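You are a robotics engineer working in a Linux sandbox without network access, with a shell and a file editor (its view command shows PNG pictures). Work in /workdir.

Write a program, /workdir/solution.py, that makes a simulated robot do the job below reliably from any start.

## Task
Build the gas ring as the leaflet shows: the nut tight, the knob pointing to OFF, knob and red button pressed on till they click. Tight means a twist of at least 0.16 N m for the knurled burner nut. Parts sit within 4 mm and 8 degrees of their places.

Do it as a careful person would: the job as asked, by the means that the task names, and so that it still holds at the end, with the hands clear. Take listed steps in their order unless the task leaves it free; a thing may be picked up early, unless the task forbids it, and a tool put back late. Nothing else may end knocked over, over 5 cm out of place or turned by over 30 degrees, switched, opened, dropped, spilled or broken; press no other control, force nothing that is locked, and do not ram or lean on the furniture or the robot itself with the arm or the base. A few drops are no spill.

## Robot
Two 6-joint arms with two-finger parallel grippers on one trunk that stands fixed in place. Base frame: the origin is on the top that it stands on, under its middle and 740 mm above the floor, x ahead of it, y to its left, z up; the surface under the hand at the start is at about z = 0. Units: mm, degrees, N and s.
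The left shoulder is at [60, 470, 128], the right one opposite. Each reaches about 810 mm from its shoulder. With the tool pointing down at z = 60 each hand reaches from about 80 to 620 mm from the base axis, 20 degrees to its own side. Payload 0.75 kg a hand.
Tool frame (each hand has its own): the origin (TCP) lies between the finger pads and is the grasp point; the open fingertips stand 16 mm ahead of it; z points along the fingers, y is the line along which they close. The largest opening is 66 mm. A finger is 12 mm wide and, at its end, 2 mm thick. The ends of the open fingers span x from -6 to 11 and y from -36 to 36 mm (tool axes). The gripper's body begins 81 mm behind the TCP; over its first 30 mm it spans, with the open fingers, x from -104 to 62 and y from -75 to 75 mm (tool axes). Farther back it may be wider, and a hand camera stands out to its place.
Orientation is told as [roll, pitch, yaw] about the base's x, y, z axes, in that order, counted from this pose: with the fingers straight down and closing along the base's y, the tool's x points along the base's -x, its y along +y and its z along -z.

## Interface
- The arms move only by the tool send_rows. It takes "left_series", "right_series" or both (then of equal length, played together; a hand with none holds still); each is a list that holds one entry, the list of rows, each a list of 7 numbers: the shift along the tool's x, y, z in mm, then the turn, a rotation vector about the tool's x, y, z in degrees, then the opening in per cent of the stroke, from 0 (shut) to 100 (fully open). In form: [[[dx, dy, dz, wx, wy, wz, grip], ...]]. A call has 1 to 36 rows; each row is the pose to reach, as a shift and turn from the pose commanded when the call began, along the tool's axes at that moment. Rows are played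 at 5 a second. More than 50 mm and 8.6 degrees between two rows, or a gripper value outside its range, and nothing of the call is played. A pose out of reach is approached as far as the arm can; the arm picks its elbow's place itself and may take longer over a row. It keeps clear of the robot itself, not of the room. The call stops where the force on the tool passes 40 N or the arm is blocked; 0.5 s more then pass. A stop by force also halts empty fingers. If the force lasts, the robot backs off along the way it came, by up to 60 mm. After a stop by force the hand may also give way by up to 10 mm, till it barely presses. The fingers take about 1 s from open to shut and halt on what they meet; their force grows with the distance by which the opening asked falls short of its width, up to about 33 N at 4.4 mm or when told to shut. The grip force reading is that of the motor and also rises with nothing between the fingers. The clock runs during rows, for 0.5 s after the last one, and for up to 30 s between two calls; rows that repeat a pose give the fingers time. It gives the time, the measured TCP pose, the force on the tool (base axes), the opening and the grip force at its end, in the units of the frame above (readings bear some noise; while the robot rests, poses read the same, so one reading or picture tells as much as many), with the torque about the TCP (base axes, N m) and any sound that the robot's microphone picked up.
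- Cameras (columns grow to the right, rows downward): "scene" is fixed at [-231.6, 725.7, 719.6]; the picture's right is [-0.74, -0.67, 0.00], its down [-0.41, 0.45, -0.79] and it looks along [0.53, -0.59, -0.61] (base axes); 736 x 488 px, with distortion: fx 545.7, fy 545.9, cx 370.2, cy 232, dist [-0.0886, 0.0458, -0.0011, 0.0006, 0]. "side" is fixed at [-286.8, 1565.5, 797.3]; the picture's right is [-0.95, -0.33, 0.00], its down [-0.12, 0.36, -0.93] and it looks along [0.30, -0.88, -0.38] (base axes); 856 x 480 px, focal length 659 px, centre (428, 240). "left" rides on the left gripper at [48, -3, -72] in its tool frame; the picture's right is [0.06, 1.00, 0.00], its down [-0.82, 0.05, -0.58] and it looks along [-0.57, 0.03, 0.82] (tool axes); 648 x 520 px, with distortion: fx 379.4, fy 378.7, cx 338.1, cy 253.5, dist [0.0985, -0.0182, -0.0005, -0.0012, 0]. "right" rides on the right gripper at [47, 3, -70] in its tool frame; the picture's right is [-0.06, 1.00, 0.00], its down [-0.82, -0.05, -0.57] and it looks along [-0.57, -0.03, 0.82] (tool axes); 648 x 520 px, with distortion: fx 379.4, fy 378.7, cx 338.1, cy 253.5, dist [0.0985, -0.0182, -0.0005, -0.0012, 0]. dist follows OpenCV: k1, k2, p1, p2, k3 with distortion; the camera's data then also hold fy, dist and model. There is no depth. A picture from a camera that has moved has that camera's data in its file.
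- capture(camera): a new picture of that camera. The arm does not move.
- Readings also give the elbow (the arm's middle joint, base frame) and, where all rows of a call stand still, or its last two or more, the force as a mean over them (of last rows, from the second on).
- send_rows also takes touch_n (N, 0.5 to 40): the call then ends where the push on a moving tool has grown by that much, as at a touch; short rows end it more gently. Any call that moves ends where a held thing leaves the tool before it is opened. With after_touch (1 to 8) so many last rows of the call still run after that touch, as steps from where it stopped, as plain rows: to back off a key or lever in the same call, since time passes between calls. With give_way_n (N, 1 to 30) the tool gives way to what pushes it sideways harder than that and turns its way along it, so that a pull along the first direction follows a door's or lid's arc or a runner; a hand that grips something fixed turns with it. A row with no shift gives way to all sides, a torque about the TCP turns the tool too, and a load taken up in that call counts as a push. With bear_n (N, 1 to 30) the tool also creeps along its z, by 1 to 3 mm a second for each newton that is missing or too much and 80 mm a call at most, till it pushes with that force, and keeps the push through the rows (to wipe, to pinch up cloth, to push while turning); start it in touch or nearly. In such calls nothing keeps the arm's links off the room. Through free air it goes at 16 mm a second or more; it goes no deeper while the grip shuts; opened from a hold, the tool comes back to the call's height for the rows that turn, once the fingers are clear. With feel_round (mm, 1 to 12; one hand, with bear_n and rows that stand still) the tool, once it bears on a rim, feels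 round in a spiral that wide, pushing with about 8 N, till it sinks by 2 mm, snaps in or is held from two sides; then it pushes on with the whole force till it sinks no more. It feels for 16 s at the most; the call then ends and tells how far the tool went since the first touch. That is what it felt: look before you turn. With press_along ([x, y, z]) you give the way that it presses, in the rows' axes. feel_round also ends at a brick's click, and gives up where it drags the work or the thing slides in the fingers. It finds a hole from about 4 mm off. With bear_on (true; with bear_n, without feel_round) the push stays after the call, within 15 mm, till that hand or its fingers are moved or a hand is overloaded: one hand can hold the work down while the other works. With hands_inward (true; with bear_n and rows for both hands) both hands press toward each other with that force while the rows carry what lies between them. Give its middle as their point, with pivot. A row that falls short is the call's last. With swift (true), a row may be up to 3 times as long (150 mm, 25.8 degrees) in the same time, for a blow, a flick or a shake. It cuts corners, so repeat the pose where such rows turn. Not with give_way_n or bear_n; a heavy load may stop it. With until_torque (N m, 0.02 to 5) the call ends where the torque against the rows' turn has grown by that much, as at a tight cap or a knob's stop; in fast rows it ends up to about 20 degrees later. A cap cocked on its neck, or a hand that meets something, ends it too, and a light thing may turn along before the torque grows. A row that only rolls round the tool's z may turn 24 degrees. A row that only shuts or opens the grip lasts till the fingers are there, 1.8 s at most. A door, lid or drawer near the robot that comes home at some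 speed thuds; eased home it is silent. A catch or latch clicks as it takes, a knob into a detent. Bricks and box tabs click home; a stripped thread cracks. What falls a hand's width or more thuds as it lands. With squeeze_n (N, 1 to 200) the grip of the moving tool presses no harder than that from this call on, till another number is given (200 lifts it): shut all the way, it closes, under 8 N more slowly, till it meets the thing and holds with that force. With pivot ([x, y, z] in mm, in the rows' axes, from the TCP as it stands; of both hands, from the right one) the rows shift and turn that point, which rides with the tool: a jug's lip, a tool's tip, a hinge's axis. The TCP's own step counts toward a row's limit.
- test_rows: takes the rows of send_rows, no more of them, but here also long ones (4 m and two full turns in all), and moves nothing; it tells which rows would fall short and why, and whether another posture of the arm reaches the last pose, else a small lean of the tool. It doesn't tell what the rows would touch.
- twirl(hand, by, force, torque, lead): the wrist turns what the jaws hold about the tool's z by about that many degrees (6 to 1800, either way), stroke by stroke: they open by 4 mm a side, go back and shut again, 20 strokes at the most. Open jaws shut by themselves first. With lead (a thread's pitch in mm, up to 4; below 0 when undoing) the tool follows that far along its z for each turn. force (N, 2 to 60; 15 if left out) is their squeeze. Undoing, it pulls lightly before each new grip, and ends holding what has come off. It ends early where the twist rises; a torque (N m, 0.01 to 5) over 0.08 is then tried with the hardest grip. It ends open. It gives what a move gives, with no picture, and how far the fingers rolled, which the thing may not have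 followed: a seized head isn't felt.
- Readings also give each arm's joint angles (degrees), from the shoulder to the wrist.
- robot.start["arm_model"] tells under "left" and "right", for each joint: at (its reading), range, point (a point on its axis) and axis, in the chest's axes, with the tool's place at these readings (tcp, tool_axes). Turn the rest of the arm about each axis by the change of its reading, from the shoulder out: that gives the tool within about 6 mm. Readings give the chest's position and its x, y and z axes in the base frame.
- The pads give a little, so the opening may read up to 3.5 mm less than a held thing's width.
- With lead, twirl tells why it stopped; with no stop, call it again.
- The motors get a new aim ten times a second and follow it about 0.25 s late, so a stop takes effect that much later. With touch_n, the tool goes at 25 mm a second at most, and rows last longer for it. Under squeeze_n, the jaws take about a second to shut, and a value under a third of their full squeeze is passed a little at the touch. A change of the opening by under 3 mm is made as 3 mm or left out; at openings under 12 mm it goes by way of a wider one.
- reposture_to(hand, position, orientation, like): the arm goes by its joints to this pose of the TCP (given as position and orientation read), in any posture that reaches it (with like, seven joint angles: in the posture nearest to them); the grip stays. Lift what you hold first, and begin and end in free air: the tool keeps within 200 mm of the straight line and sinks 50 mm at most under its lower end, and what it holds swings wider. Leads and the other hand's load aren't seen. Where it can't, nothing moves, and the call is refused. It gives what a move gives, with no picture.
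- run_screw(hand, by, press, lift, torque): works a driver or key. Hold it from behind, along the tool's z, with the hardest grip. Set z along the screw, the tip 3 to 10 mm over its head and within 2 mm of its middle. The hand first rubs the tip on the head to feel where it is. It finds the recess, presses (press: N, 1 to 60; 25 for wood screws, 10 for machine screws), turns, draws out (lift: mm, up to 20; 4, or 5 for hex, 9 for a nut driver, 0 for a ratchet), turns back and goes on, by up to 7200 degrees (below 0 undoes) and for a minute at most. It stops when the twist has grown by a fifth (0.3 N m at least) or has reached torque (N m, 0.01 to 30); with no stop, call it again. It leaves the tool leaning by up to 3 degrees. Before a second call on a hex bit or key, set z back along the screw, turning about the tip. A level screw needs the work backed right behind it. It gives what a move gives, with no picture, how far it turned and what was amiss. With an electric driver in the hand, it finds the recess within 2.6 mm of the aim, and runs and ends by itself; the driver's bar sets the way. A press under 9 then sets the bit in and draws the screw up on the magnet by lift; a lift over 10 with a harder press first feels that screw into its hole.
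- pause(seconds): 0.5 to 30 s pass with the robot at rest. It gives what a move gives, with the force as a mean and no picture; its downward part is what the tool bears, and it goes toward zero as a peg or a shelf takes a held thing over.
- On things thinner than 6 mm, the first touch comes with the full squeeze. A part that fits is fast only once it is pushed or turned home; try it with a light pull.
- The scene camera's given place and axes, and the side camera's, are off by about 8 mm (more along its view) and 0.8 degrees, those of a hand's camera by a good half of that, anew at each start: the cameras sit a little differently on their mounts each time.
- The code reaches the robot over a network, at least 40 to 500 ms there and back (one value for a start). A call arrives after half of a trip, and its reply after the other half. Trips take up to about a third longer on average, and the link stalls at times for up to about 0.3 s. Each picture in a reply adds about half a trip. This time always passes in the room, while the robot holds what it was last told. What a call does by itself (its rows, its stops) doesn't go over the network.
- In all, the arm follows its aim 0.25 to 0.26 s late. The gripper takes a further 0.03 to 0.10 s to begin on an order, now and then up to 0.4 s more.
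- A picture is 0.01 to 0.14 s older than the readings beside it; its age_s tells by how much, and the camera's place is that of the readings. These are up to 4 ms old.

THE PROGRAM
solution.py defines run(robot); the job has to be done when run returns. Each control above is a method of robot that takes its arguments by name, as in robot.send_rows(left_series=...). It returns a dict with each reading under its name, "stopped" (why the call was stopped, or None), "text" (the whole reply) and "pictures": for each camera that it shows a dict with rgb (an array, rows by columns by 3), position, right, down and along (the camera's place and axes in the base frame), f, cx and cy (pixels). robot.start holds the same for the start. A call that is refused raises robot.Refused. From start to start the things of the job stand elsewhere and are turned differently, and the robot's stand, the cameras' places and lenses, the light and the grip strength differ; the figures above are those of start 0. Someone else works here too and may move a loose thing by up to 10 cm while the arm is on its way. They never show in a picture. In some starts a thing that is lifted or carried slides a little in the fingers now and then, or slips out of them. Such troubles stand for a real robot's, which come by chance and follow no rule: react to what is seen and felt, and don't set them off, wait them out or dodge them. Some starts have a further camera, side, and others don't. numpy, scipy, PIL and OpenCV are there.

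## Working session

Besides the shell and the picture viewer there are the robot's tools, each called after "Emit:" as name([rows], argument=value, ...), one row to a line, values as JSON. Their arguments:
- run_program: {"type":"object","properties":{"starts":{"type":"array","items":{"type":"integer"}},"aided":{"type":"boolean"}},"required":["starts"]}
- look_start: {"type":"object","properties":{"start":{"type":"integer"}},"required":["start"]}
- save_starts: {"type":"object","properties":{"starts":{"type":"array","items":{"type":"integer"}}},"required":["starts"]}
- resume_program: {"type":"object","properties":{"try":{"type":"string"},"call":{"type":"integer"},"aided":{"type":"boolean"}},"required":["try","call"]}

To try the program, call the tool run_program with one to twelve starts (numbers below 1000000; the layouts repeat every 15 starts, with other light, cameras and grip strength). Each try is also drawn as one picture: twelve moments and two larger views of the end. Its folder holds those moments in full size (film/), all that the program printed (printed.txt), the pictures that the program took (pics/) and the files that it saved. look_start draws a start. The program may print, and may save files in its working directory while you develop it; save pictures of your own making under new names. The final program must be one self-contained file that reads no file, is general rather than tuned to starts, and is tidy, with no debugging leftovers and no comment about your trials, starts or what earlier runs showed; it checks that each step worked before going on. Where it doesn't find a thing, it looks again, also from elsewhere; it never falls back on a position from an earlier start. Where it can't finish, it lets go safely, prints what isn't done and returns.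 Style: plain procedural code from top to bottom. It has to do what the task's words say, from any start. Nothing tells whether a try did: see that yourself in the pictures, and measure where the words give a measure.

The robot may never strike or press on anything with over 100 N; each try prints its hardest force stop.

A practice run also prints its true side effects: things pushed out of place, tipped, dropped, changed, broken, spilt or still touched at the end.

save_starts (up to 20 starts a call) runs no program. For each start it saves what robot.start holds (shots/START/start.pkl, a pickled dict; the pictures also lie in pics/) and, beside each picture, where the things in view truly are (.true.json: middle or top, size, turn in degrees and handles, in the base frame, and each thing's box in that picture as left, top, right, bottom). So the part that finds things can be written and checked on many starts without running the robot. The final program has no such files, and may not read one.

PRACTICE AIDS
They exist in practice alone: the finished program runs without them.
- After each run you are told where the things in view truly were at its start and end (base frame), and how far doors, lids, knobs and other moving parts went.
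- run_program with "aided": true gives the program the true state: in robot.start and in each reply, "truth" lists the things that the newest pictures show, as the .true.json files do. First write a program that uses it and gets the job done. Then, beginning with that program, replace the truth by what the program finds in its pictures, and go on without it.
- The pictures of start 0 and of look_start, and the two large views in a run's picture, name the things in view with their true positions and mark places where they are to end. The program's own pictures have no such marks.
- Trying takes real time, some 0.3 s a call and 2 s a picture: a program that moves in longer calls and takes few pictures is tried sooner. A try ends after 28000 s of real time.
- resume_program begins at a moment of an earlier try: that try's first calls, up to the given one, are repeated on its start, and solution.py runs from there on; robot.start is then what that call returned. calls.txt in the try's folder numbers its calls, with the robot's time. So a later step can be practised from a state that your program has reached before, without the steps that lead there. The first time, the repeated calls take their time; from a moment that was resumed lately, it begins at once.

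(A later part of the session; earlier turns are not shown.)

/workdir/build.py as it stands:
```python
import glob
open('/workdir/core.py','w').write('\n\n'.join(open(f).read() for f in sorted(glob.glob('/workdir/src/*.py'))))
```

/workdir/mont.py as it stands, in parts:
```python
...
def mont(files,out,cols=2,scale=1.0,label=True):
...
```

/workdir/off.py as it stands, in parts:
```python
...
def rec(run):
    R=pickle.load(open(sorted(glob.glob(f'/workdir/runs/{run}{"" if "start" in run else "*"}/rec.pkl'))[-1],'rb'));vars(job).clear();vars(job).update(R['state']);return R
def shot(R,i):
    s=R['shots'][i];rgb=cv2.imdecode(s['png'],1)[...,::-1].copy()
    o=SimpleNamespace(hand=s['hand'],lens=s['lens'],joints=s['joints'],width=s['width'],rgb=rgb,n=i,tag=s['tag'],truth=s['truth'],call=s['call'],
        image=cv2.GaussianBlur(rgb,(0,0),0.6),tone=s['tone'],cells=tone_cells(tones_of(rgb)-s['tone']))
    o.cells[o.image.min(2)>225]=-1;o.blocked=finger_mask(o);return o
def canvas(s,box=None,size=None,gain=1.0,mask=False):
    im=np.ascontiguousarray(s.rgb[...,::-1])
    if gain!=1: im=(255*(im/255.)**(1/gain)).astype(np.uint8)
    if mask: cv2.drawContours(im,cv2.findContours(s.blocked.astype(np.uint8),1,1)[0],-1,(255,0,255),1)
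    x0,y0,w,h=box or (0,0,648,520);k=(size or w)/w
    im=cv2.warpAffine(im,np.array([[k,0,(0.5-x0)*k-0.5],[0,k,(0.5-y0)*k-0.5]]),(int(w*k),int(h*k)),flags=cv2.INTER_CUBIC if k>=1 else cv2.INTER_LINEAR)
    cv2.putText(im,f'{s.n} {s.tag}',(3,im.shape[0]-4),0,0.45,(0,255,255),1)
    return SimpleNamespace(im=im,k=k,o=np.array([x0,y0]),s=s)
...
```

```bash
cd /workdir && cat src/8_planning.py src/9_handling.py
```

```text
# ---------------------------------------------------------------- choosing how to move a part

BACK_OFF = 65  # how far the hand stays back from a grasp to look at the part
ROUNDABOUT = 100  # the cost of a grasp from which the part has to be put down and taken anew
ATTITUDES = np.array([yaw(a) @ pitch(b) @ yaw(c) for a in range(0, 360, 20) for b in range(10, 180, 20)
                      for c in range(0, 360, 20)])


def tilt_of(T):
    """How far a tool pose, or a stack of them, leans from pointing down."""
    return np.degrees(np.arccos(np.clip(-T[..., 2, 2], -1, 1)))


def turns_of(kind, T):
    """The poses in which a part looks as it does in T."""
    return np.array([T @ yaw(angle) for angle in range(0, 360, kind.symmetry or 10)])


def nearest_turn(kind, T, like):
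    """T turned about its own axis, as far as the part's symmetry allows, to lie like the other pose."""
    angle = bearing((inv(T) @ like)[:3, 0])
    return T @ yaw(kind.symmetry * round(angle / kind.symmetry) if kind.symmetry else angle)


def base_of(kind):
    """The mesh and the pose of what a part of this kind sits on."""
    if kind is BURNER_HEAD:
        return CROSS, next(part.pose for part in job.parts if part.kind is BURNER_CROSS)
    return STAND, job.stand


def strain(hand, tools):
    """What it costs the arm to work at each of these tool poses; infinite where it cannot."""
    room = np.min([joint_room(hand, T) for T in (tools, tools @ rise(-BACK_OFF), rise(55) @ tools)], axis=0)
    stretch = np.maximum(60 - joints_for(hand, tools)[..., 2], 0)
    return np.where(room > 0, (tilt_of(tools) / 25) ** 2 + (np.maximum(25 - room, 0) / 12) ** 2 + (stretch / 7) ** 2, np.inf)


def crowding(T, opening, cloud, room=clearance):
    """What it costs that the hand has little room on its way in to T; infinite where it has none."""
    gap = 5
    for back in (0, 25, BACK_OFF):
        gap = min(gap, room(T @ rise(-back), opening, cloud) - back / 8)
        if gap < -0.5:
            return np.inf
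    return ((5 - gap) / 3) ** 2


def holds(hand, part, T, choice, steepest=60):
    """The ways, cheapest first, in which a hand can hold a part that lies as T with one of the grasps in `choice`."""
    poses, cloud, found = turns_of(part.kind, T), obstacles(part), []
    distance = norm(cloud - apply(T, part.kind.mesh.centre), axis=1)
    near = distance < part.kind.radii[1] + 70
    cloud = np.r_[cloud[near], cloud[~near & (distance < 400)][::7]]
    for grasp in choice:
        tools = poses @ grasp.pose
        costs = strain(hand, tools) + grasp.cost
        found += [SimpleNamespace(hand=hand, grasp=grasp, pose=poses[k],
                                  cost=costs[k] + crowding(tools[k], grasp.opening, cloud))
                  for k in np.nonzero(np.isfinite(costs) & (tilt_of(tools) < steepest))[0]]
    return sorted((hold for hold in found if np.isfinite(hold.cost)), key=lambda hold: hold.cost)


def one_per_grasp(found):
    """The cheapest of these holds for each grasp, cheapest first."""
    return sorted({id(hold.grasp): hold for hold in found[::-1]}.values(), key=lambda hold: hold.cost)


def workable(hold, refused):
    """Whether the hand can get to a hold and lift the part without meeting the robot's own body. `refused` gathers
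    the tool poses that have come to nothing, so that the like are not tried again."""
    hand, T = hold.hand, hold.pose @ hold.grasp.pose
    if any(hand == known and norm(step_between(T, P)) < 14 for known, P in refused):
        return False
    if (min(norm(T[:2, 3] - axis[:2]) for axis in (*SHOULDER.values(), np.zeros(2))) > 220
            or accepted(hand, [*swing(hand, tool(hand), T @ rise(-BACK_OFF), 220), T, rise(55) @ T])):
        return True
    refused.append((hand, T))
    return False


def second_grasp(kind, first, leaves):
    """The cheapest grasp among the holds in `leaves` that a hand can take while the other has the first grasp, with
    its cost; the grasp is None if there is none."""
    giver, best = hand_cloud(first.pose, first.width), (ROUNDABOUT, None)
    turns = turns_of(kind, np.eye(4))[::1 if kind.symmetry else 3]
    options = [(leave, T) for leave in one_per_grasp(leaves) for T in turns @ leave.grasp.pose
               if T[:3, 2] @ first.pose[:3, 2] < 0.4]
    for leave, T in options[:120]:
        cost = leave.cost
        if cost < best[0]:
            cost += 3 * crowding(T, leave.grasp.opening + 3, giver, gap_to)
        if cost < best[0]:
            cost += 3 * crowding(first.pose, first.opening, hand_cloud(T, leave.grasp.width), gap_to)
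        if cost < best[0]:
            best = (cost, SimpleNamespace(**{**vars(leave.grasp), "pose": T}))
    return best


def meeting_pose(giver, first, second):
    """A pose in free air at which one hand can offer a part with the first grasp and the other take it, or None."""
    cloud, best = obstacles()[::3], (np.inf, None)
    for height, y, x in itertools.product((140, 180, 220, 260), (230, 120, 0, -120, -230), (240, 330)):
        poses = pose((x, y * side_of(giver), height)) @ ATTITUDES
        costs = strain(giver, poses @ first.pose) + strain(other(giver), poses @ second.pose) + (height - y / 4) / 40
        for k in np.argsort(costs)[:8]:
            if costs[k] < best[0] and all(clearance(poses[k] @ grasp.pose @ rise(-back), STROKE, cloud) > 25
                                          for grasp in (first, second) for back in (0, BACK_OFF)):
                best = (costs[k], poses[k])
    return best[1]


def first_hold(part, goal):
    """How to pick a part up so that it can be put at the goal: by the same hand, else by the other one, else at all."""
    kind, refused = part.kind, list(part.refused)
    takes = {hand: holds(hand, part, part.pose, kind.grasps) for hand in HANDS}
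    leaves = {hand: holds(hand, part, goal, kind.grasps, kind.steepest) for hand in HANDS}
    rest = {(leave.hand, id(leave.grasp)): leave.cost for hand in HANDS for leave in one_per_grasp(leaves[hand])}
    for most in (20, np.inf):
        options = [(take.cost + rest.get((hand, id(take.grasp)), ROUNDABOUT), take) for hand in HANDS for take in takes[hand]]
        for cost, take in sorted(options, key=lambda option: option[0]):
            if cost < most and workable(take, refused):
                note('plan', most, take.hand, cost, tilt_of(take.pose @ take.grasp.pose))
                return take
        for take in one_per_grasp(takes["left"])[:100] + one_per_grasp(takes["right"])[:100]:
            key = (take.hand, id(take.grasp))
            rest[key] = min(rest.get(key, np.inf), 10 + second_grasp(kind, take.grasp, leaves[other(take.hand)])[0])
    part.refused = []
    raise Setback(f"there is no way to take the {kind.name} as it lies")
# ---------------------------------------------------------------- taking and placing

HOVER = 30  # how high over the mouth of its seat a part arrives
PADS = (3, 0, 10)  # where the fingers press, in the tool's axes
SLIDING = [3, 0.6, 3, 1, 6, 0.8]  # how far a part may shift and turn in the fingers, in the tool's axes


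def watch(hand, target, avoid):
    """Takes a hand to where its camera sees the target from the side of the other hand's fingers, clear of that hand
    and of the tool pose to avoid. Returns whether it got there."""
    closing = tool(other(hand))[:3, 1]
    cloud = np.r_[obstacles()[::3], arm_cloud(other(hand)), hand_cloud(avoid, STROKE)]
    options = []
    for distance, turn, slant in itertools.product((210, 250, 290), range(-90, 91, 15), (45, 55, 65)):
        T = viewpoint(hand, target, distance, turn, slant)
        aside = np.degrees(np.arccos(abs((T @ SIGHT_LINE)[:3, 2] @ closing)))
        room = joint_room(hand, T)
        if room > 3 and clearance(T, STROKE, cloud) > 25:
            options.append(((aside / 35) ** 2 + distance / 100 + (turn / 70) ** 2 + (max(20 - room, 0) / 12) ** 2, T))
    return any(go(hand, T) for _, T in sorted(options, key=lambda option: option[0])[:4])


def squared(seating, grasp):
    """A part's pose in the tool's axes once the fingers have centred it and pressed it square."""
    slide = step_between(pose(PADS), seating @ grasp.pose @ pose(PADS))
    return nudge(pose(PADS), slide * (1, 0, 1, 0, 1, 0)) @ inv(grasp.pose @ pose(PADS))


def sight(part, hands, spread, seat=None):
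    """Fits a part, and what it is to sit on, to new pictures; the first hand is the one that handles it and the spread
    is along its tool's axes. Updates the part's pose. Returns how well it fits, with the pose of its seat."""
    kind, shots, T = part.kind, [look(hand) for hand in hands], tool(hands[0])
    local = squared(inv(T) @ part.pose, job.arms[hands[0]].grasp) if part.held else inv(T) @ part.pose
    pivot = apply(inv(local), PADS) if part.held else kind.mesh.centre
    base_mesh, base = base_of(kind)

    def to_camera(shot, x):
        return inv(camera_of(shot) if shot is shots[0] else nudge(camera_of(shot), x[6:12]))

    def part_at(x):
        return T @ nudge(local, x[:6], pivot)

    def base_at(x):
        return nudge(base, x[12:], seat[:3, 3])

    terms = [(shot, kind.mesh, lambda x, shot=shot: to_camera(shot, x) @ part_at(x), screens_for(shot, part)) for shot in shots]
    if seat is not None:
        terms += [(shot, base_mesh, lambda x, shot=shot: to_camera(shot, x) @ base_at(x),
                   [screen for screen in screens_for(shot, None) if screen[0] is not base_mesh]) for shot in shots]
    x, agreement = fit_near_or_far(terms, [*spread, 1, 1, 1, 0.3, 0.3, 0.3, 2, 2, 1, 0.2, 0.2, 1.5])
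    for (shot, mesh, place, screens), each in zip(terms, agreement): note(None, shot=shot, mesh=mesh, M=place(x), screens=screens, tag=f'{kind.name} {each}', base=mesh is base_mesh)
    part.pose = part_at(x)
    if part.held:
        job.arms[hands[0]].seating = inv(T) @ part.pose
    seen = SimpleNamespace(agreement=pooled(agreement[:len(shots)]))
    if seat is not None:
        seen.goal = nearest_turn(kind, base_at(x) @ seat, part.pose)
        seen.base_agreement = pooled(agreement[len(shots):])
        seen.miss = step_between(seen.goal, part.pose)
        if seen.base_agreement > 0.5:
            follow_base(kind, base_at(x))
    note('sight', [s.n for s in shots], x[:6], x[6:9], x[12:] if seat is not None else '', agreement[:, 0], agreement[:, 1].astype(int), 'miss', getattr(seen, 'miss', ''))
    tell(part)
    return seen


def follow_base(kind, seen):
    """Takes note of where the base of this kind of part was seen; what sits on it has moved along."""
    base = base_of(kind)[1]
    change = yaw(bearing(seen[:3, 0]), np.r_[seen[:2, 3], base[2, 3]]) @ inv(yaw(bearing(base[:3, 0]), base[:3, 3]))
    for part in job.parts:
        if part.seat is not None and (kind is not BURNER_HEAD or part.kind in (BURNER_CROSS, BURNER_HEAD)):
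            part.pose = change @ part.pose
    if kind is not BURNER_HEAD:
        job.stand = change @ job.stand


def close_on(part, hand, grasp, expected, spread):
    """From its place back from the grasp, the hand looks at the part, goes in and shuts on it."""
    arm, kind = job.arms[hand], part.kind
    for back in (22, 0):
        shot = look(hand)
        found = fit_part(kind, [shot], expected, spread, but=part)
        note('before grip', step_between(expected, found.pose), found.agreement, found.contrast, shot=shot, mesh=kind.mesh, M=inv(camera_of(shot)) @ found.pose)
        if found.agreement < 0.35 or found.contrast < 0.1:
            move(hand, expected @ grasp.pose @ rise(-BACK_OFF), 10)
            raise Setback(f"the {kind.name} is not where it was")
        expected = found.pose
        T = expected @ grasp.pose
        move(hand, T @ rise(-back - 4), 6, grasp.opening, free=back > 0)
        arrived = settle(hand, T @ rise(-back), 1.5 if back else 1.0)
    width = grip(hand, 0, squeeze_n=200) if arrived else STROKE
    note('grip', width, step_between(T, tool(hand)))
    if abs(width - grasp.width + 0.4) > min(3.5, 0.5 * grasp.width):
        withdraw(hand, grasp.opening)
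        raise Setback(f"the fingers have not closed on the {kind.name}")
    return squared(inv(tool(hand)) @ expected, grasp)


def take_over(hand, part, grasp, seating):
    arm = job.arms[hand]
    arm.load, arm.grasp, arm.seating, part.held = part, grasp, seating, True


def present_grasp(hand):
    """The grasp as it is now that the part has settled in the fingers."""
    arm = job.arms[hand]
    return SimpleNamespace(**{**vars(arm.grasp), "pose": inv(arm.seating)})


def withdraw(hand, opening):
    """Opens the fingers and backs away along them."""
    grip(hand, opening)
    T = tool(hand)
    move(hand, T @ rise(-25), 6, free=False)
    move(hand, T @ rise(-BACK_OFF), 15)
    grip(hand, STROKE)


def let_go(hand):
    arm = job.arms[hand]
    arm.load.held, arm.load = False, None
    withdraw(hand, arm.grasp.opening)


def pick(part, hold):
    """Takes the part and lifts it. Returns the hand."""
    hand, T = hold.hand, hold.pose @ hold.grasp.pose
    part.refused.append((hand, T))
    if not travel(hand, T @ rise(-BACK_OFF)):
        raise Setback(f"the {hand} hand cannot get to the {part.kind.name}")
    take_over(hand, part, hold.grasp, close_on(part, hand, hold.grasp, hold.pose, [3, 3, 1.5, 1, 1, 2]))
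    part.refused, part.clicked = [], False
    in_holder = part.kind is PAN_SUPPORT and part.pose[2, 2] > 0.95
    move(hand, pose(part.pose[:3, 2] * 25 if in_holder else (0, 0, 10)) @ tool(hand), 5, free=False)
    move(hand, rise(30 if in_holder else 40) @ tool(hand), 10)
    return hand


def pass_over(giver, goal):
    """Passes the held part to the other hand, which takes it so that it can put it at the goal."""
    part, taker = job.arms[giver].load, other(giver)
    kind, first = part.kind, present_grasp(giver)
    leaves = holds(taker, part, goal, kind.grasps, kind.steepest)
    second = second_grasp(kind, first, leaves)[1]
    T = meeting_pose(giver, first, second) if second else None
    if T is None or not travel(giver, T @ first.pose) or not go(taker, part.pose @ second.pose @ rise(-BACK_OFF - 40)):
        set_aside(giver)
        raise Setback(f"the {kind.name} cannot be passed to the {taker} hand")
    sight(part, (giver, taker), SLIDING)
    second = second_grasp(kind, present_grasp(giver), leaves)[1] or second
    if not go(taker, part.pose @ second.pose @ rise(-BACK_OFF)):
        raise Setback(f"the {taker} hand cannot get to the {kind.name}")
    seating = close_on(part, taker, second, part.pose, [2, 2, 1.5, 1, 1, 1])
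    job.arms[giver].load = None
    take_over(taker, part, second, seating)
    withdraw(giver, first.opening)


def carry(hand, seat):
    """Brings the held part over its seat, in the other hand if need be. Returns the hand that holds it there."""
    part = job.arms[hand].load
    kind = part.kind
    goal = base_of(kind)[1] @ seat
    for _ in range(3):
        for leave in holds(hand, part, goal, [present_grasp(hand)], kind.steepest + 6)[:3]:
            if travel(hand, rise(kind.entry + HOVER) @ leave.pose @ leave.grasp.pose):
                return hand
        pass_over(hand, goal)
        hand = other(hand)
    raise Setback(f"the {kind.name} cannot be brought to its place")


def insert(hand, seat):
    """Lowers the held part into its seat, watched by both cameras, until it is seen to be in. Returns the hands that
    watch it."""
    arm, part = job.arms[hand], job.arms[hand].load
    kind = part.kind
    mouth = (rise(kind.entry + 12) @ base_of(kind)[1] @ seat)[:3, 3]
    hands = (hand, other(hand)) if watch(other(hand), mouth, rise(-kind.entry - HOVER) @ tool(hand)) else (hand,)
    for attempt in range(5):
        for height, within in [(kind.entry + 10, 1.0), (kind.entry + 2.5, 0.4)]:
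            seen = sight(part, hands, SLIDING, seat)
            if min(seen.agreement, seen.base_agreement) < 0.35:
                raise Setback(f"the {kind.name} or its place cannot be made out")
            goal = seen.goal @ inv(arm.seating)
            settle(hand, rise(height) @ goal, within)
        where(hand, goal, 'over')
        move(hand, rise(max(kind.entry - 7, kind.stop - 1)) @ goal, 3, free=False)
        where(hand, goal, 'mouth')
        if step_between(goal, tool(hand))[2] > kind.entry - 2.5:
            bear_down(hand, 6, feel_round=3 + attempt)
            where(hand, goal, 'felt')
        height = step_between(goal, tool(hand))[2]
        if kind.stop + 1 < height < kind.entry - 2:
            move(hand, rise(kind.stop - 1 - height) @ tool(hand), 3, free=False)
            where(hand, goal, 'down')
        if kind.stop + 3 < step_between(goal, tool(hand))[2] < kind.entry - 2:
            bear_down(hand, 6, 8)
            where(hand, goal, 'borne')
        if sight(part, hands, SLIDING, seat).miss[2] < min(kind.stop + 4, kind.entry - 2):
            return hands
        move(hand, rise(kind.entry + 12 - step_between(goal, tool(hand))[2]) @ tool(hand), 5, free=False)
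    raise Setback(f"the {kind.name} does not go in")


def press_home(hand, clicks):
    """Presses the held part on until more than so many clicks have been heard."""
    for force in (18, 26, 33):
        if job.clicks == clicks:
            bear_down(hand, force, 12)
            note('pressed', force, job.clicks - clicks, job.arms[hand].force)
    return job.clicks > clicks


def tighten(nut):
    """Runs the nut down its stud stroke by stroke with a light grip, then twists it tight with a hard one."""
    def grasp_at(hand, angle):
        T = yaw(0, nut.pose[:3, 3]) @ rise(21) @ FINGERS_DOWN
        return T @ yaw(angle + job.arms[hand].offsets[5] - joints_for(hand, T)[5])

    hand = max(HANDS, key=lambda hand: joint_room(hand, grasp_at(hand, 0)))
    if not travel(hand, grasp_at(hand, -150) @ rise(-BACK_OFF)):
        raise Setback("no hand can get to the nut")
    snug, tight = False, 0
    for stroke in range(18):
        begin = -40 if snug else -150
        roll(hand, begin)
        shot = look(hand)
        nut.pose = fit_part(BURNER_NUT, [shot], nut.pose, [1.5, 1.5, 2, 0.3, 0.3, 0.1], but=nut).pose
        note('nut', (inv(job.stand) @ nut.pose)[:3, 3], shot=shot, mesh=NUT, M=inv(camera_of(shot)) @ nut.pose)
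        tell(nut)
        if stroke == 0:
            move(hand, grasp_at(hand, begin) @ rise(-4), 6, 42)
        settle(hand, grasp_at(hand, begin), 0.7)
        if abs(grip(hand, 0, squeeze_n=200 if snug else 12) - 28) > 3.5:
            break
        if snug:
            snug = not roll(hand, begin + 50, 3, until_torque=0.22)
            if snug:
                roll(hand, job.arms[hand].command[5] + 20, 3)
                tight += 1
        else:
            move(hand, rise(-1.5) @ tool(hand), free=False)
            snug = not roll(hand, 150, until_torque=0.1)
        note('stroke', snug, tight, job.arms[hand].joints[5])
        grip(hand, 42, squeeze_n=200)
        if tight == 2:
            break
    withdraw(hand, 42)
    if tight < 2 or sight(nut, [hand], [2, 2, 2, 1, 1, 0.1], *BURNER_NUT.seats).miss[2] > 3:
        raise Setback("the nut has not come tight")


def set_aside(hand):
    """Puts the held part down on a free spot of the table."""
    arm, part = job.arms[hand], job.arms[hand].load
    mesh, tree = part.kind.mesh, cKDTree(obstacles()[:, :2])
    spots = GRID[::8, ::8][job.table[::8, ::8]]
    spots = spots[tree.query(spots)[0] > norm(mesh.vertices - mesh.centre, axis=1).max() + 25]
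    spots = spots[np.argsort(norm(spots - (290, 260 * side_of(hand)), axis=1))]
    move(hand, rise(40) @ tool(hand), 6, free=False)
    for spot, angle in itertools.product(spots[:60], (0, 45, -45, 90, -90, 180)):
        T = set_down(mesh, yaw(angle) @ pose(turn=turn_of(part.pose)), spot) @ inv(arm.seating)
        if (np.isfinite(strain(hand, T) + crowding(T, arm.grasp.opening, obstacles())) and travel(hand, rise(40) @ T)):
            move(hand, T, 4, free=False)
            return let_go(hand)
    raise Unfinished(f"there is no room to put the {part.kind.name} down")
```

```bash
cd /workdir && cat src/a_run.py; cat t24.py pf.py off.py vm.py ed.py fake.py
```

```text
# ---------------------------------------------------------------- the job

ATTEMPTS = 8  # for each part


def begin(robot):
    vars(job).clear()
    job.robot, job.stand, job.mat = robot, None, None
    job.parts, job.scenery, job.clicks = [], [], 0
    job.arms = {hand: SimpleNamespace(offsets=np.zeros(6), sag=np.zeros(6), play=PLAY, adrift=False, opening=STROKE,
                                      mount=None, tones=[], load=None) for hand in HANDS}
    take_readings(robot.start)
    for hand, arm in job.arms.items():
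        arm.command = arm.joints
        look(hand)


def views_of(centre, distance, turns):
    """Pictures of a point from these sides, by the nearer hand if it can take them."""
    shots = []
    for hand, turn in itertools.product(sorted(HANDS, key=lambda hand: norm(centre - SHOULDER[hand])), turns):
        if len(shots) < len(turns) and (shot := view(hand, centre, distance, turn, 30)):
            shots.append(shot)
    return shots


def inspect(part):
    """Measures a loose part from near by. Returns whether it is there."""
    centre = middle_of(part)
    shots = views_of(centre, 200 + 1.2 * part.kind.radii[1], (35, -35))
    found = measure(part.kind, shots, centre, 30, part) if shots else None
    if found:
        part.pose = found.pose
        for s in shots: note('inspect', part.kind.name, found.pose[:3, 3], 180 - tilt_of(found.pose), found.agreement, found.contrast, shot=s, mesh=part.kind.mesh, M=inv(camera_of(s)) @ found.pose)
        tell(part)
    for s in shots * (not found): note('not found', part.kind.name, centre, shot=s)
    return bool(found)


def searches(place):
    """Ever wider series of pictures in which to look for a part, beginning around its last place if it had one."""
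    if place is not None:
        yield views_of(np.r_[place[:2], 20], 330, (45, 0, -45))
    for aside in (0, 40, -40):
        yield survey("left", aside) + survey("right", aside)


def seek(kind):
    """A loose part of this kind, newly measured; if none is known, or it is gone, it is searched for."""
    last = next((part for part in job.parts if part.kind is kind and part.seat is None), None)
    if last and inspect(last):
        return last
    job.parts = [part for part in job.parts if part is not last]
    for shots in searches(middle_of(last) if last else None):
        known = [part for part in job.parts if part.kind is kind or part.seat is not None]
        for s in shots: note(None, shot=s, tag='search')
        for found in find_all(shots, [kind], known)[:3] if shots else []:
            if inspect(found) and distance_to(core_of(found), known, stand=False) > 3:
                job.parts = [found] + [part for part in job.parts if distance_to(core_of(found), [part], stand=False) > 3]
                return found
    raise Unfinished(f"no loose {kind.name} was found")


def sits(kind, miss):
    """Whether a part that is so far from its place sits in it; the nut has yet to be run down."""
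    return norm(miss[:2]) < 4 and -4 < miss[2] < 3.5 + kind.stop * (kind is BURNER_NUT) and norm(miss[3:]) < 8


def put_in(part, hand, seat):
    """Puts the held part in its seat, lets go and makes sure that it sits."""
    kind, hand = part.kind, carry(hand, seat)
    clicks = job.clicks
    hands = insert(hand, seat)
    if kind in PRESSED and not press_home(hand, clicks):
        raise Setback(f"the {kind.name} has not clicked")
    part.clicked = kind in PRESSED
    let_go(hand)
    seen = sight(part, hands, [3] * 6, seat)
    if seen.agreement < 0.45 or not sits(kind, seen.miss):
        raise Setback(f"the {kind.name} is not seen to sit in its place")


def install(kind, seat):
    """Fills a seat, going on from wherever an earlier attempt has left the part."""
    hand = next((hand for hand in HANDS if job.arms[hand].load), None)
    part = job.arms[hand].load if hand else seek(kind)
    goal = nearest_turn(kind, base_of(kind)[1] @ seat, part.pose)
    if hand or not sits(kind, step_between(goal, part.pose)) or kind in PRESSED and not part.clicked:
        put_in(part, hand or pick(part, first_hold(part, goal)), seat)
    if kind is BURNER_NUT:
        tighten(part)
    part.seat = seat


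def free_hands(keep=False):
    """Backs the hands out of what they were doing; a held part is put down unless it is to be kept."""
    for hand, arm in job.arms.items():
        if arm.load:
            move(hand, rise(40) @ tool(hand), 6, free=False)
        elif arm.opening < STROKE:
            withdraw(hand, arm.width)
        if arm.load and not keep:
            set_aside(hand)


def fill(kind, seat):
    for attempt in range(ATTEMPTS):
        try:
            free_hands(keep=attempt % 3 > 0)
            return install(kind, seat)
        except Setback as trouble:
            print(f"Setback: {trouble}.")
    raise Unfinished(f"the {kind.name} could not be fitted")


def empty_seats():
    return [(kind, seat) for kind in KINDS for seat in kind.seats if not any(part.seat is seat for part in job.parts)]


def assemble():
    for kind, seat in empty_seats():
        fill(kind, seat)
        checkpoint(str(13 - len(empty_seats())))


def stand_back():
    """Leaves both hands empty, open and clear of the work."""
    for _ in range(3):
        try:
            free_hands()
            return all([go_home(hand) for hand in HANDS])
        except (Setback, Unfinished, job.robot.Refused) as trouble:
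            print(f"Setback: {trouble}.")
    return False


def run(robot):
    begin(robot)
    try:
        shots = calibrate()
        map_table(shots)
        take_stock(shots)
        checkpoint('0')
        assemble()
    except (Unfinished, robot.Refused) as trouble:
        print(f"Stopped: {trouble}.")
    if not stand_back():
        print("Not done: the hands could not be taken back.")
    undone = [kind.name for kind, _ in empty_seats()]
    print(f"Not done: {', '.join(undone)}." if undone else "The gas ring is built.")
from pf import *
R=rec('027_start28');R0=R
import pickle
job.mat=pickle.load(open('runs/027_start28/ck_0.pkl','rb'))['mat']
W=job.mat@pose((-307,-20,-8))
def make(p):
    ri,rj,hi,ro,h,t,rw,rb,rt,rf,zf,zi=p
    return shape(lathe("steel",[(ri,0),(rb,0),(rw,h-t),(ro,h-t),(ro,h),(rt,h),(rf,zf),(rj,zi),(rj,hi),(ri,hi),(ri,0)],72))
p0=[56,59,20,104,26,2.5,95,95,92.5,92,5,3]
groups=[]
for ids in ((28,29),(44,45),(46,47),(48,49),(50,51),(42,),(52,),(56,57)):
    ss=[shot(R,i) for i in ids];t=[t for t in ss[-1].truth if t['name']=='steel drip ring']
    print(ids,[(x['centre'],x['tilt']) for x in t])
    if t and t[0]['tilt']<3: groups.append((pose(apply(W,t[0]['centre'])-(0,0,13)),ss))
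# hough map on the groups that lie level
out=[]
for T,ss in groups:
  for s in ss:
    g=cv2.GaussianBlur(s.rgb.astype(np.float32)**0.6,(0,0),0.8);G=np.sqrt((cv2.Sobel(g,5,1,0)**2+cv2.Sobel(g,5,0,1)**2).sum(2))
    M=inv(camera_of(s))@T;c=canvas(s,None,648,1.5);draw(c,make(p0),M,(0,255,0));out.append(c.im)
mont([out[i] for i in (0,1,2,3,8,9)],'v/a.png',2)
"dev: fit shape parameters"
from off import *
def pfit(make,p0,sp,groups,reaches=(6,4,3,3,3,2.5),screens=lambda s:()):
    "groups: list of (T, [shots]); each group has its own pose"
    p=np.array(p0,float);Ts=[g[0] for g in groups];n=len(p)
    for reach in reaches:
        mesh=make(p);ms=[make(p+0.05*e) for e in np.eye(n)];J=[];r=[]
        for gi,(T,(_,shots)) in enumerate(zip(Ts,groups)):
            for s in shots:
                C=inv(camera_of(s));e=match_edges(s,mesh,C@T,reach,screens(s));ok=e.found&e.rim if getattr(s,'rims',0) else e.found
                P,px,nn,off=e.points[ok],e.pixels[ok],e.normals[ok],e.offsets[ok]
                A,B=mesh.vertices[mesh.edges[:,0]],mesh.vertices[mesh.edges[:,1]];d=B-A
                t=np.clip(((P[:,None]-A)*d).sum(2)/(d*d).sum(1),0,1);k=norm(A+t[...,None]*d-P[:,None],axis=2).argmin(1);t=t[np.arange(len(k)),k][:,None]
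                j=np.zeros((len(P),n+6*len(Ts)))
                for i,m in enumerate(ms):
                    Q=m.vertices[mesh.edges[k,0]]*(1-t)+m.vertices[mesh.edges[k,1]]*t;j[:,i]=((project(s.lens,apply(C@T,Q))-px)*nn).sum(1)/0.05
                for i,st in enumerate(np.eye(6)*0.01): j[:,n+6*gi+i]=((project(s.lens,apply(C@nudge(T,st,mesh.centre),P))-px)*nn).sum(1)/0.01
                J.append(j);r.append(off)
        J=np.concatenate(J);r=np.concatenate(r);x=np.zeros(J.shape[1]);S=np.r_[sp,[5]*6*len(Ts)]
        for sc in (1,.5,.3,.2,.2):
            w=J.T/(1+((J@x-r)/(sc*reach))**2);x=np.linalg.solve(w@J+np.diag(S**-2.),w@r-np.r_[p-p0,np.zeros(6*len(Ts))]/S**2)
        p=p+x[:n];Ts=[nudge(T,x[n+6*i:n+6*i+6],mesh.centre) for i,T in enumerate(Ts)]
    print('p',p,'mad',np.median(np.abs(J@x-r)),len(r));return p,Ts
"dev only: offline access to recorded runs"
import pickle,glob,sys,cv2,numpy as np
import core
from core import *
from mont import mont
np.set_printoptions(precision=2,suppress=True,linewidth=220)
def rec(run):
    R=pickle.load(open(sorted(glob.glob(f'/workdir/runs/{run}{"" if "start" in run else "*"}/rec.pkl'))[-1],'rb'));vars(job).clear();vars(job).update(R['state']);return R
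def shot(R,i):
    s=R['shots'][i];rgb=cv2.imdecode(s['png'],1)[...,::-1].copy()
    o=SimpleNamespace(hand=s['hand'],lens=s['lens'],joints=s['joints'],width=s['width'],rgb=rgb,n=i,tag=s['tag'],truth=s['truth'],call=s['call'],
        image=cv2.GaussianBlur(rgb,(0,0),0.6),tone=s['tone'],cells=tone_cells(tones_of(rgb)-s['tone']))
    o.cells[o.image.min(2)>225]=-1;o.blocked=finger_mask(o);return o
def canvas(s,box=None,size=None,gain=1.0,mask=False):
    im=np.ascontiguousarray(s.rgb[...,::-1])
    if gain!=1: im=(255*(im/255.)**(1/gain)).astype(np.uint8)
    if mask: cv2.drawContours(im,cv2.findContours(s.blocked.astype(np.uint8),1,1)[0],-1,(255,0,255),1)
    x0,y0,w,h=box or (0,0,648,520);k=(size or w)/w
    im=cv2.warpAffine(im,np.array([[k,0,(0.5-x0)*k-0.5],[0,k,(0.5-y0)*k-0.5]]),(int(w*k),int(h*k)),flags=cv2.INTER_CUBIC if k>=1 else cv2.INTER_LINEAR)
    cv2.putText(im,f'{s.n} {s.tag}',(3,im.shape[0]-4),0,0.45,(0,255,255),1)
    return SimpleNamespace(im=im,k=k,o=np.array([x0,y0]),s=s)
def around(s,mesh,M,pad=1.25):
    u=np.clip(project(s.lens,apply(M,mesh.vertices)),0,(648,520));c=(u.max(0)+u.min(0))/2;w=max((u.max(0)-u.min(0)).max()*pad,30);return (*(c-w/2),w,w)
def draw(c,mesh,M,col=(0,255,255),screens=(),every=1):
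    e=visible_edges(c.s,mesh,M,screens)
    for x,y in ((e.pixels-c.o+0.5)*c.k-0.5)[::every]: cv2.circle(c.im,(int(x*16),int(y*16)),7,col,-1,cv2.LINE_AA,4)
    return c

def save(run,R): R['state']=dict(vars(job));pickle.dump(R,open(glob.glob(f'/workdir/runs/{run}/rec.pkl')[0],'wb'))
def truths(R,last=False):
    T={}
    for n,l in R['truth'].items():
        for c,t in l: T[(n,tuple(t['centre']))]=t
    return list(T.values())
def calvec():
    x=[]
    for a in job.arms.values(): d=inv(a.given_mount)@a.mount;x+=[*a.offsets,*d[:3,3],*turn_of(d)]
    for T in(job.stand,job.mat): x+=[*T[:2,3],bearing(T[:3,0])]
    return np.array(x)
RUNS=[f'009_start{k}' for k in(1,5,7,8,10,14,18,29,42)]
RUNS.remove('009_start7')
def world(p): return apply(job.mat@pose((-307,-20,-8)),p)
def target(R,s):
    "truth of the thing that a tagged close view aimed at"
    C=inv(camera_of(s));c=[t for t in s.truth if t['name'].endswith(s.tag)]
    return min(c,key=lambda t:norm(project(s.lens,apply(C,world(t['centre'])))-(335,135))) if c else None
import sys,glob,cv2
from mont import mont
run=sorted(glob.glob(f'/workdir/runs/{sys.argv[1]}*'))[-1] if 'start' not in sys.argv[1] else '/workdir/runs/'+sys.argv[1]
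ids=[int(a) for a in sys.argv[4:]];sc=float(sys.argv[3])
mont([cv2.imread(f'{run}/vis/{i:03d}.jpg') for i in ids],'/workdir/v/a.png',int(sys.argv[2]),sc)
def sub(f,a,b):
    f='/workdir/src/'+[n for n in __import__('os').listdir('/workdir/src') if n.startswith(f)][0]
    s=open(f).read();assert s.count(a)==1,(f,a,s.count(a));open(f,'w').write(s.replace(a,b))
def func(f,name,new):
    "replace a top-level function"
    import re
    f='/workdir/src/'+[n for n in __import__('os').listdir('/workdir/src') if n.startswith(f)][0]
    s=open(f).read();m=re.search(r'^def '+name+r'\(.*?(?=\n\n\n|\n?\Z)',s,re.S|re.M);assert m,name
    t=s[:m.start()]+new.strip('\n')+s[m.end():]
    open(f,'w').write(t.replace('\n\n\n\n\n\n','\n\n\n').rstrip('\n')+'\n')
import time,harness,core,pickle
from core import *
def load(path):
    s=pickle.load(open('/workdir/runs/'+path+'.pkl','rb'))
    class Rb:
        calls=0
        def test_rows(s,**k): return dict(text='')
        def pause(s,**k): return None
    t=core.take_readings;core.take_readings=lambda r:None
    harness.restore(Rb(),path);core.take_readings=t
```

```bash
cd /workdir && export OMP_NUM_THREADS=1 && python build.py && python - <<'E'
from pf import *
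R=rec('027_start28')
out=[]
for i in (28,29,44,45,52,56):
    s=shot(R,i);out.append(canvas(s,None,648,1.3).im)
mont(out,'v/a.png',3)
E
```

```text
(no output)
```

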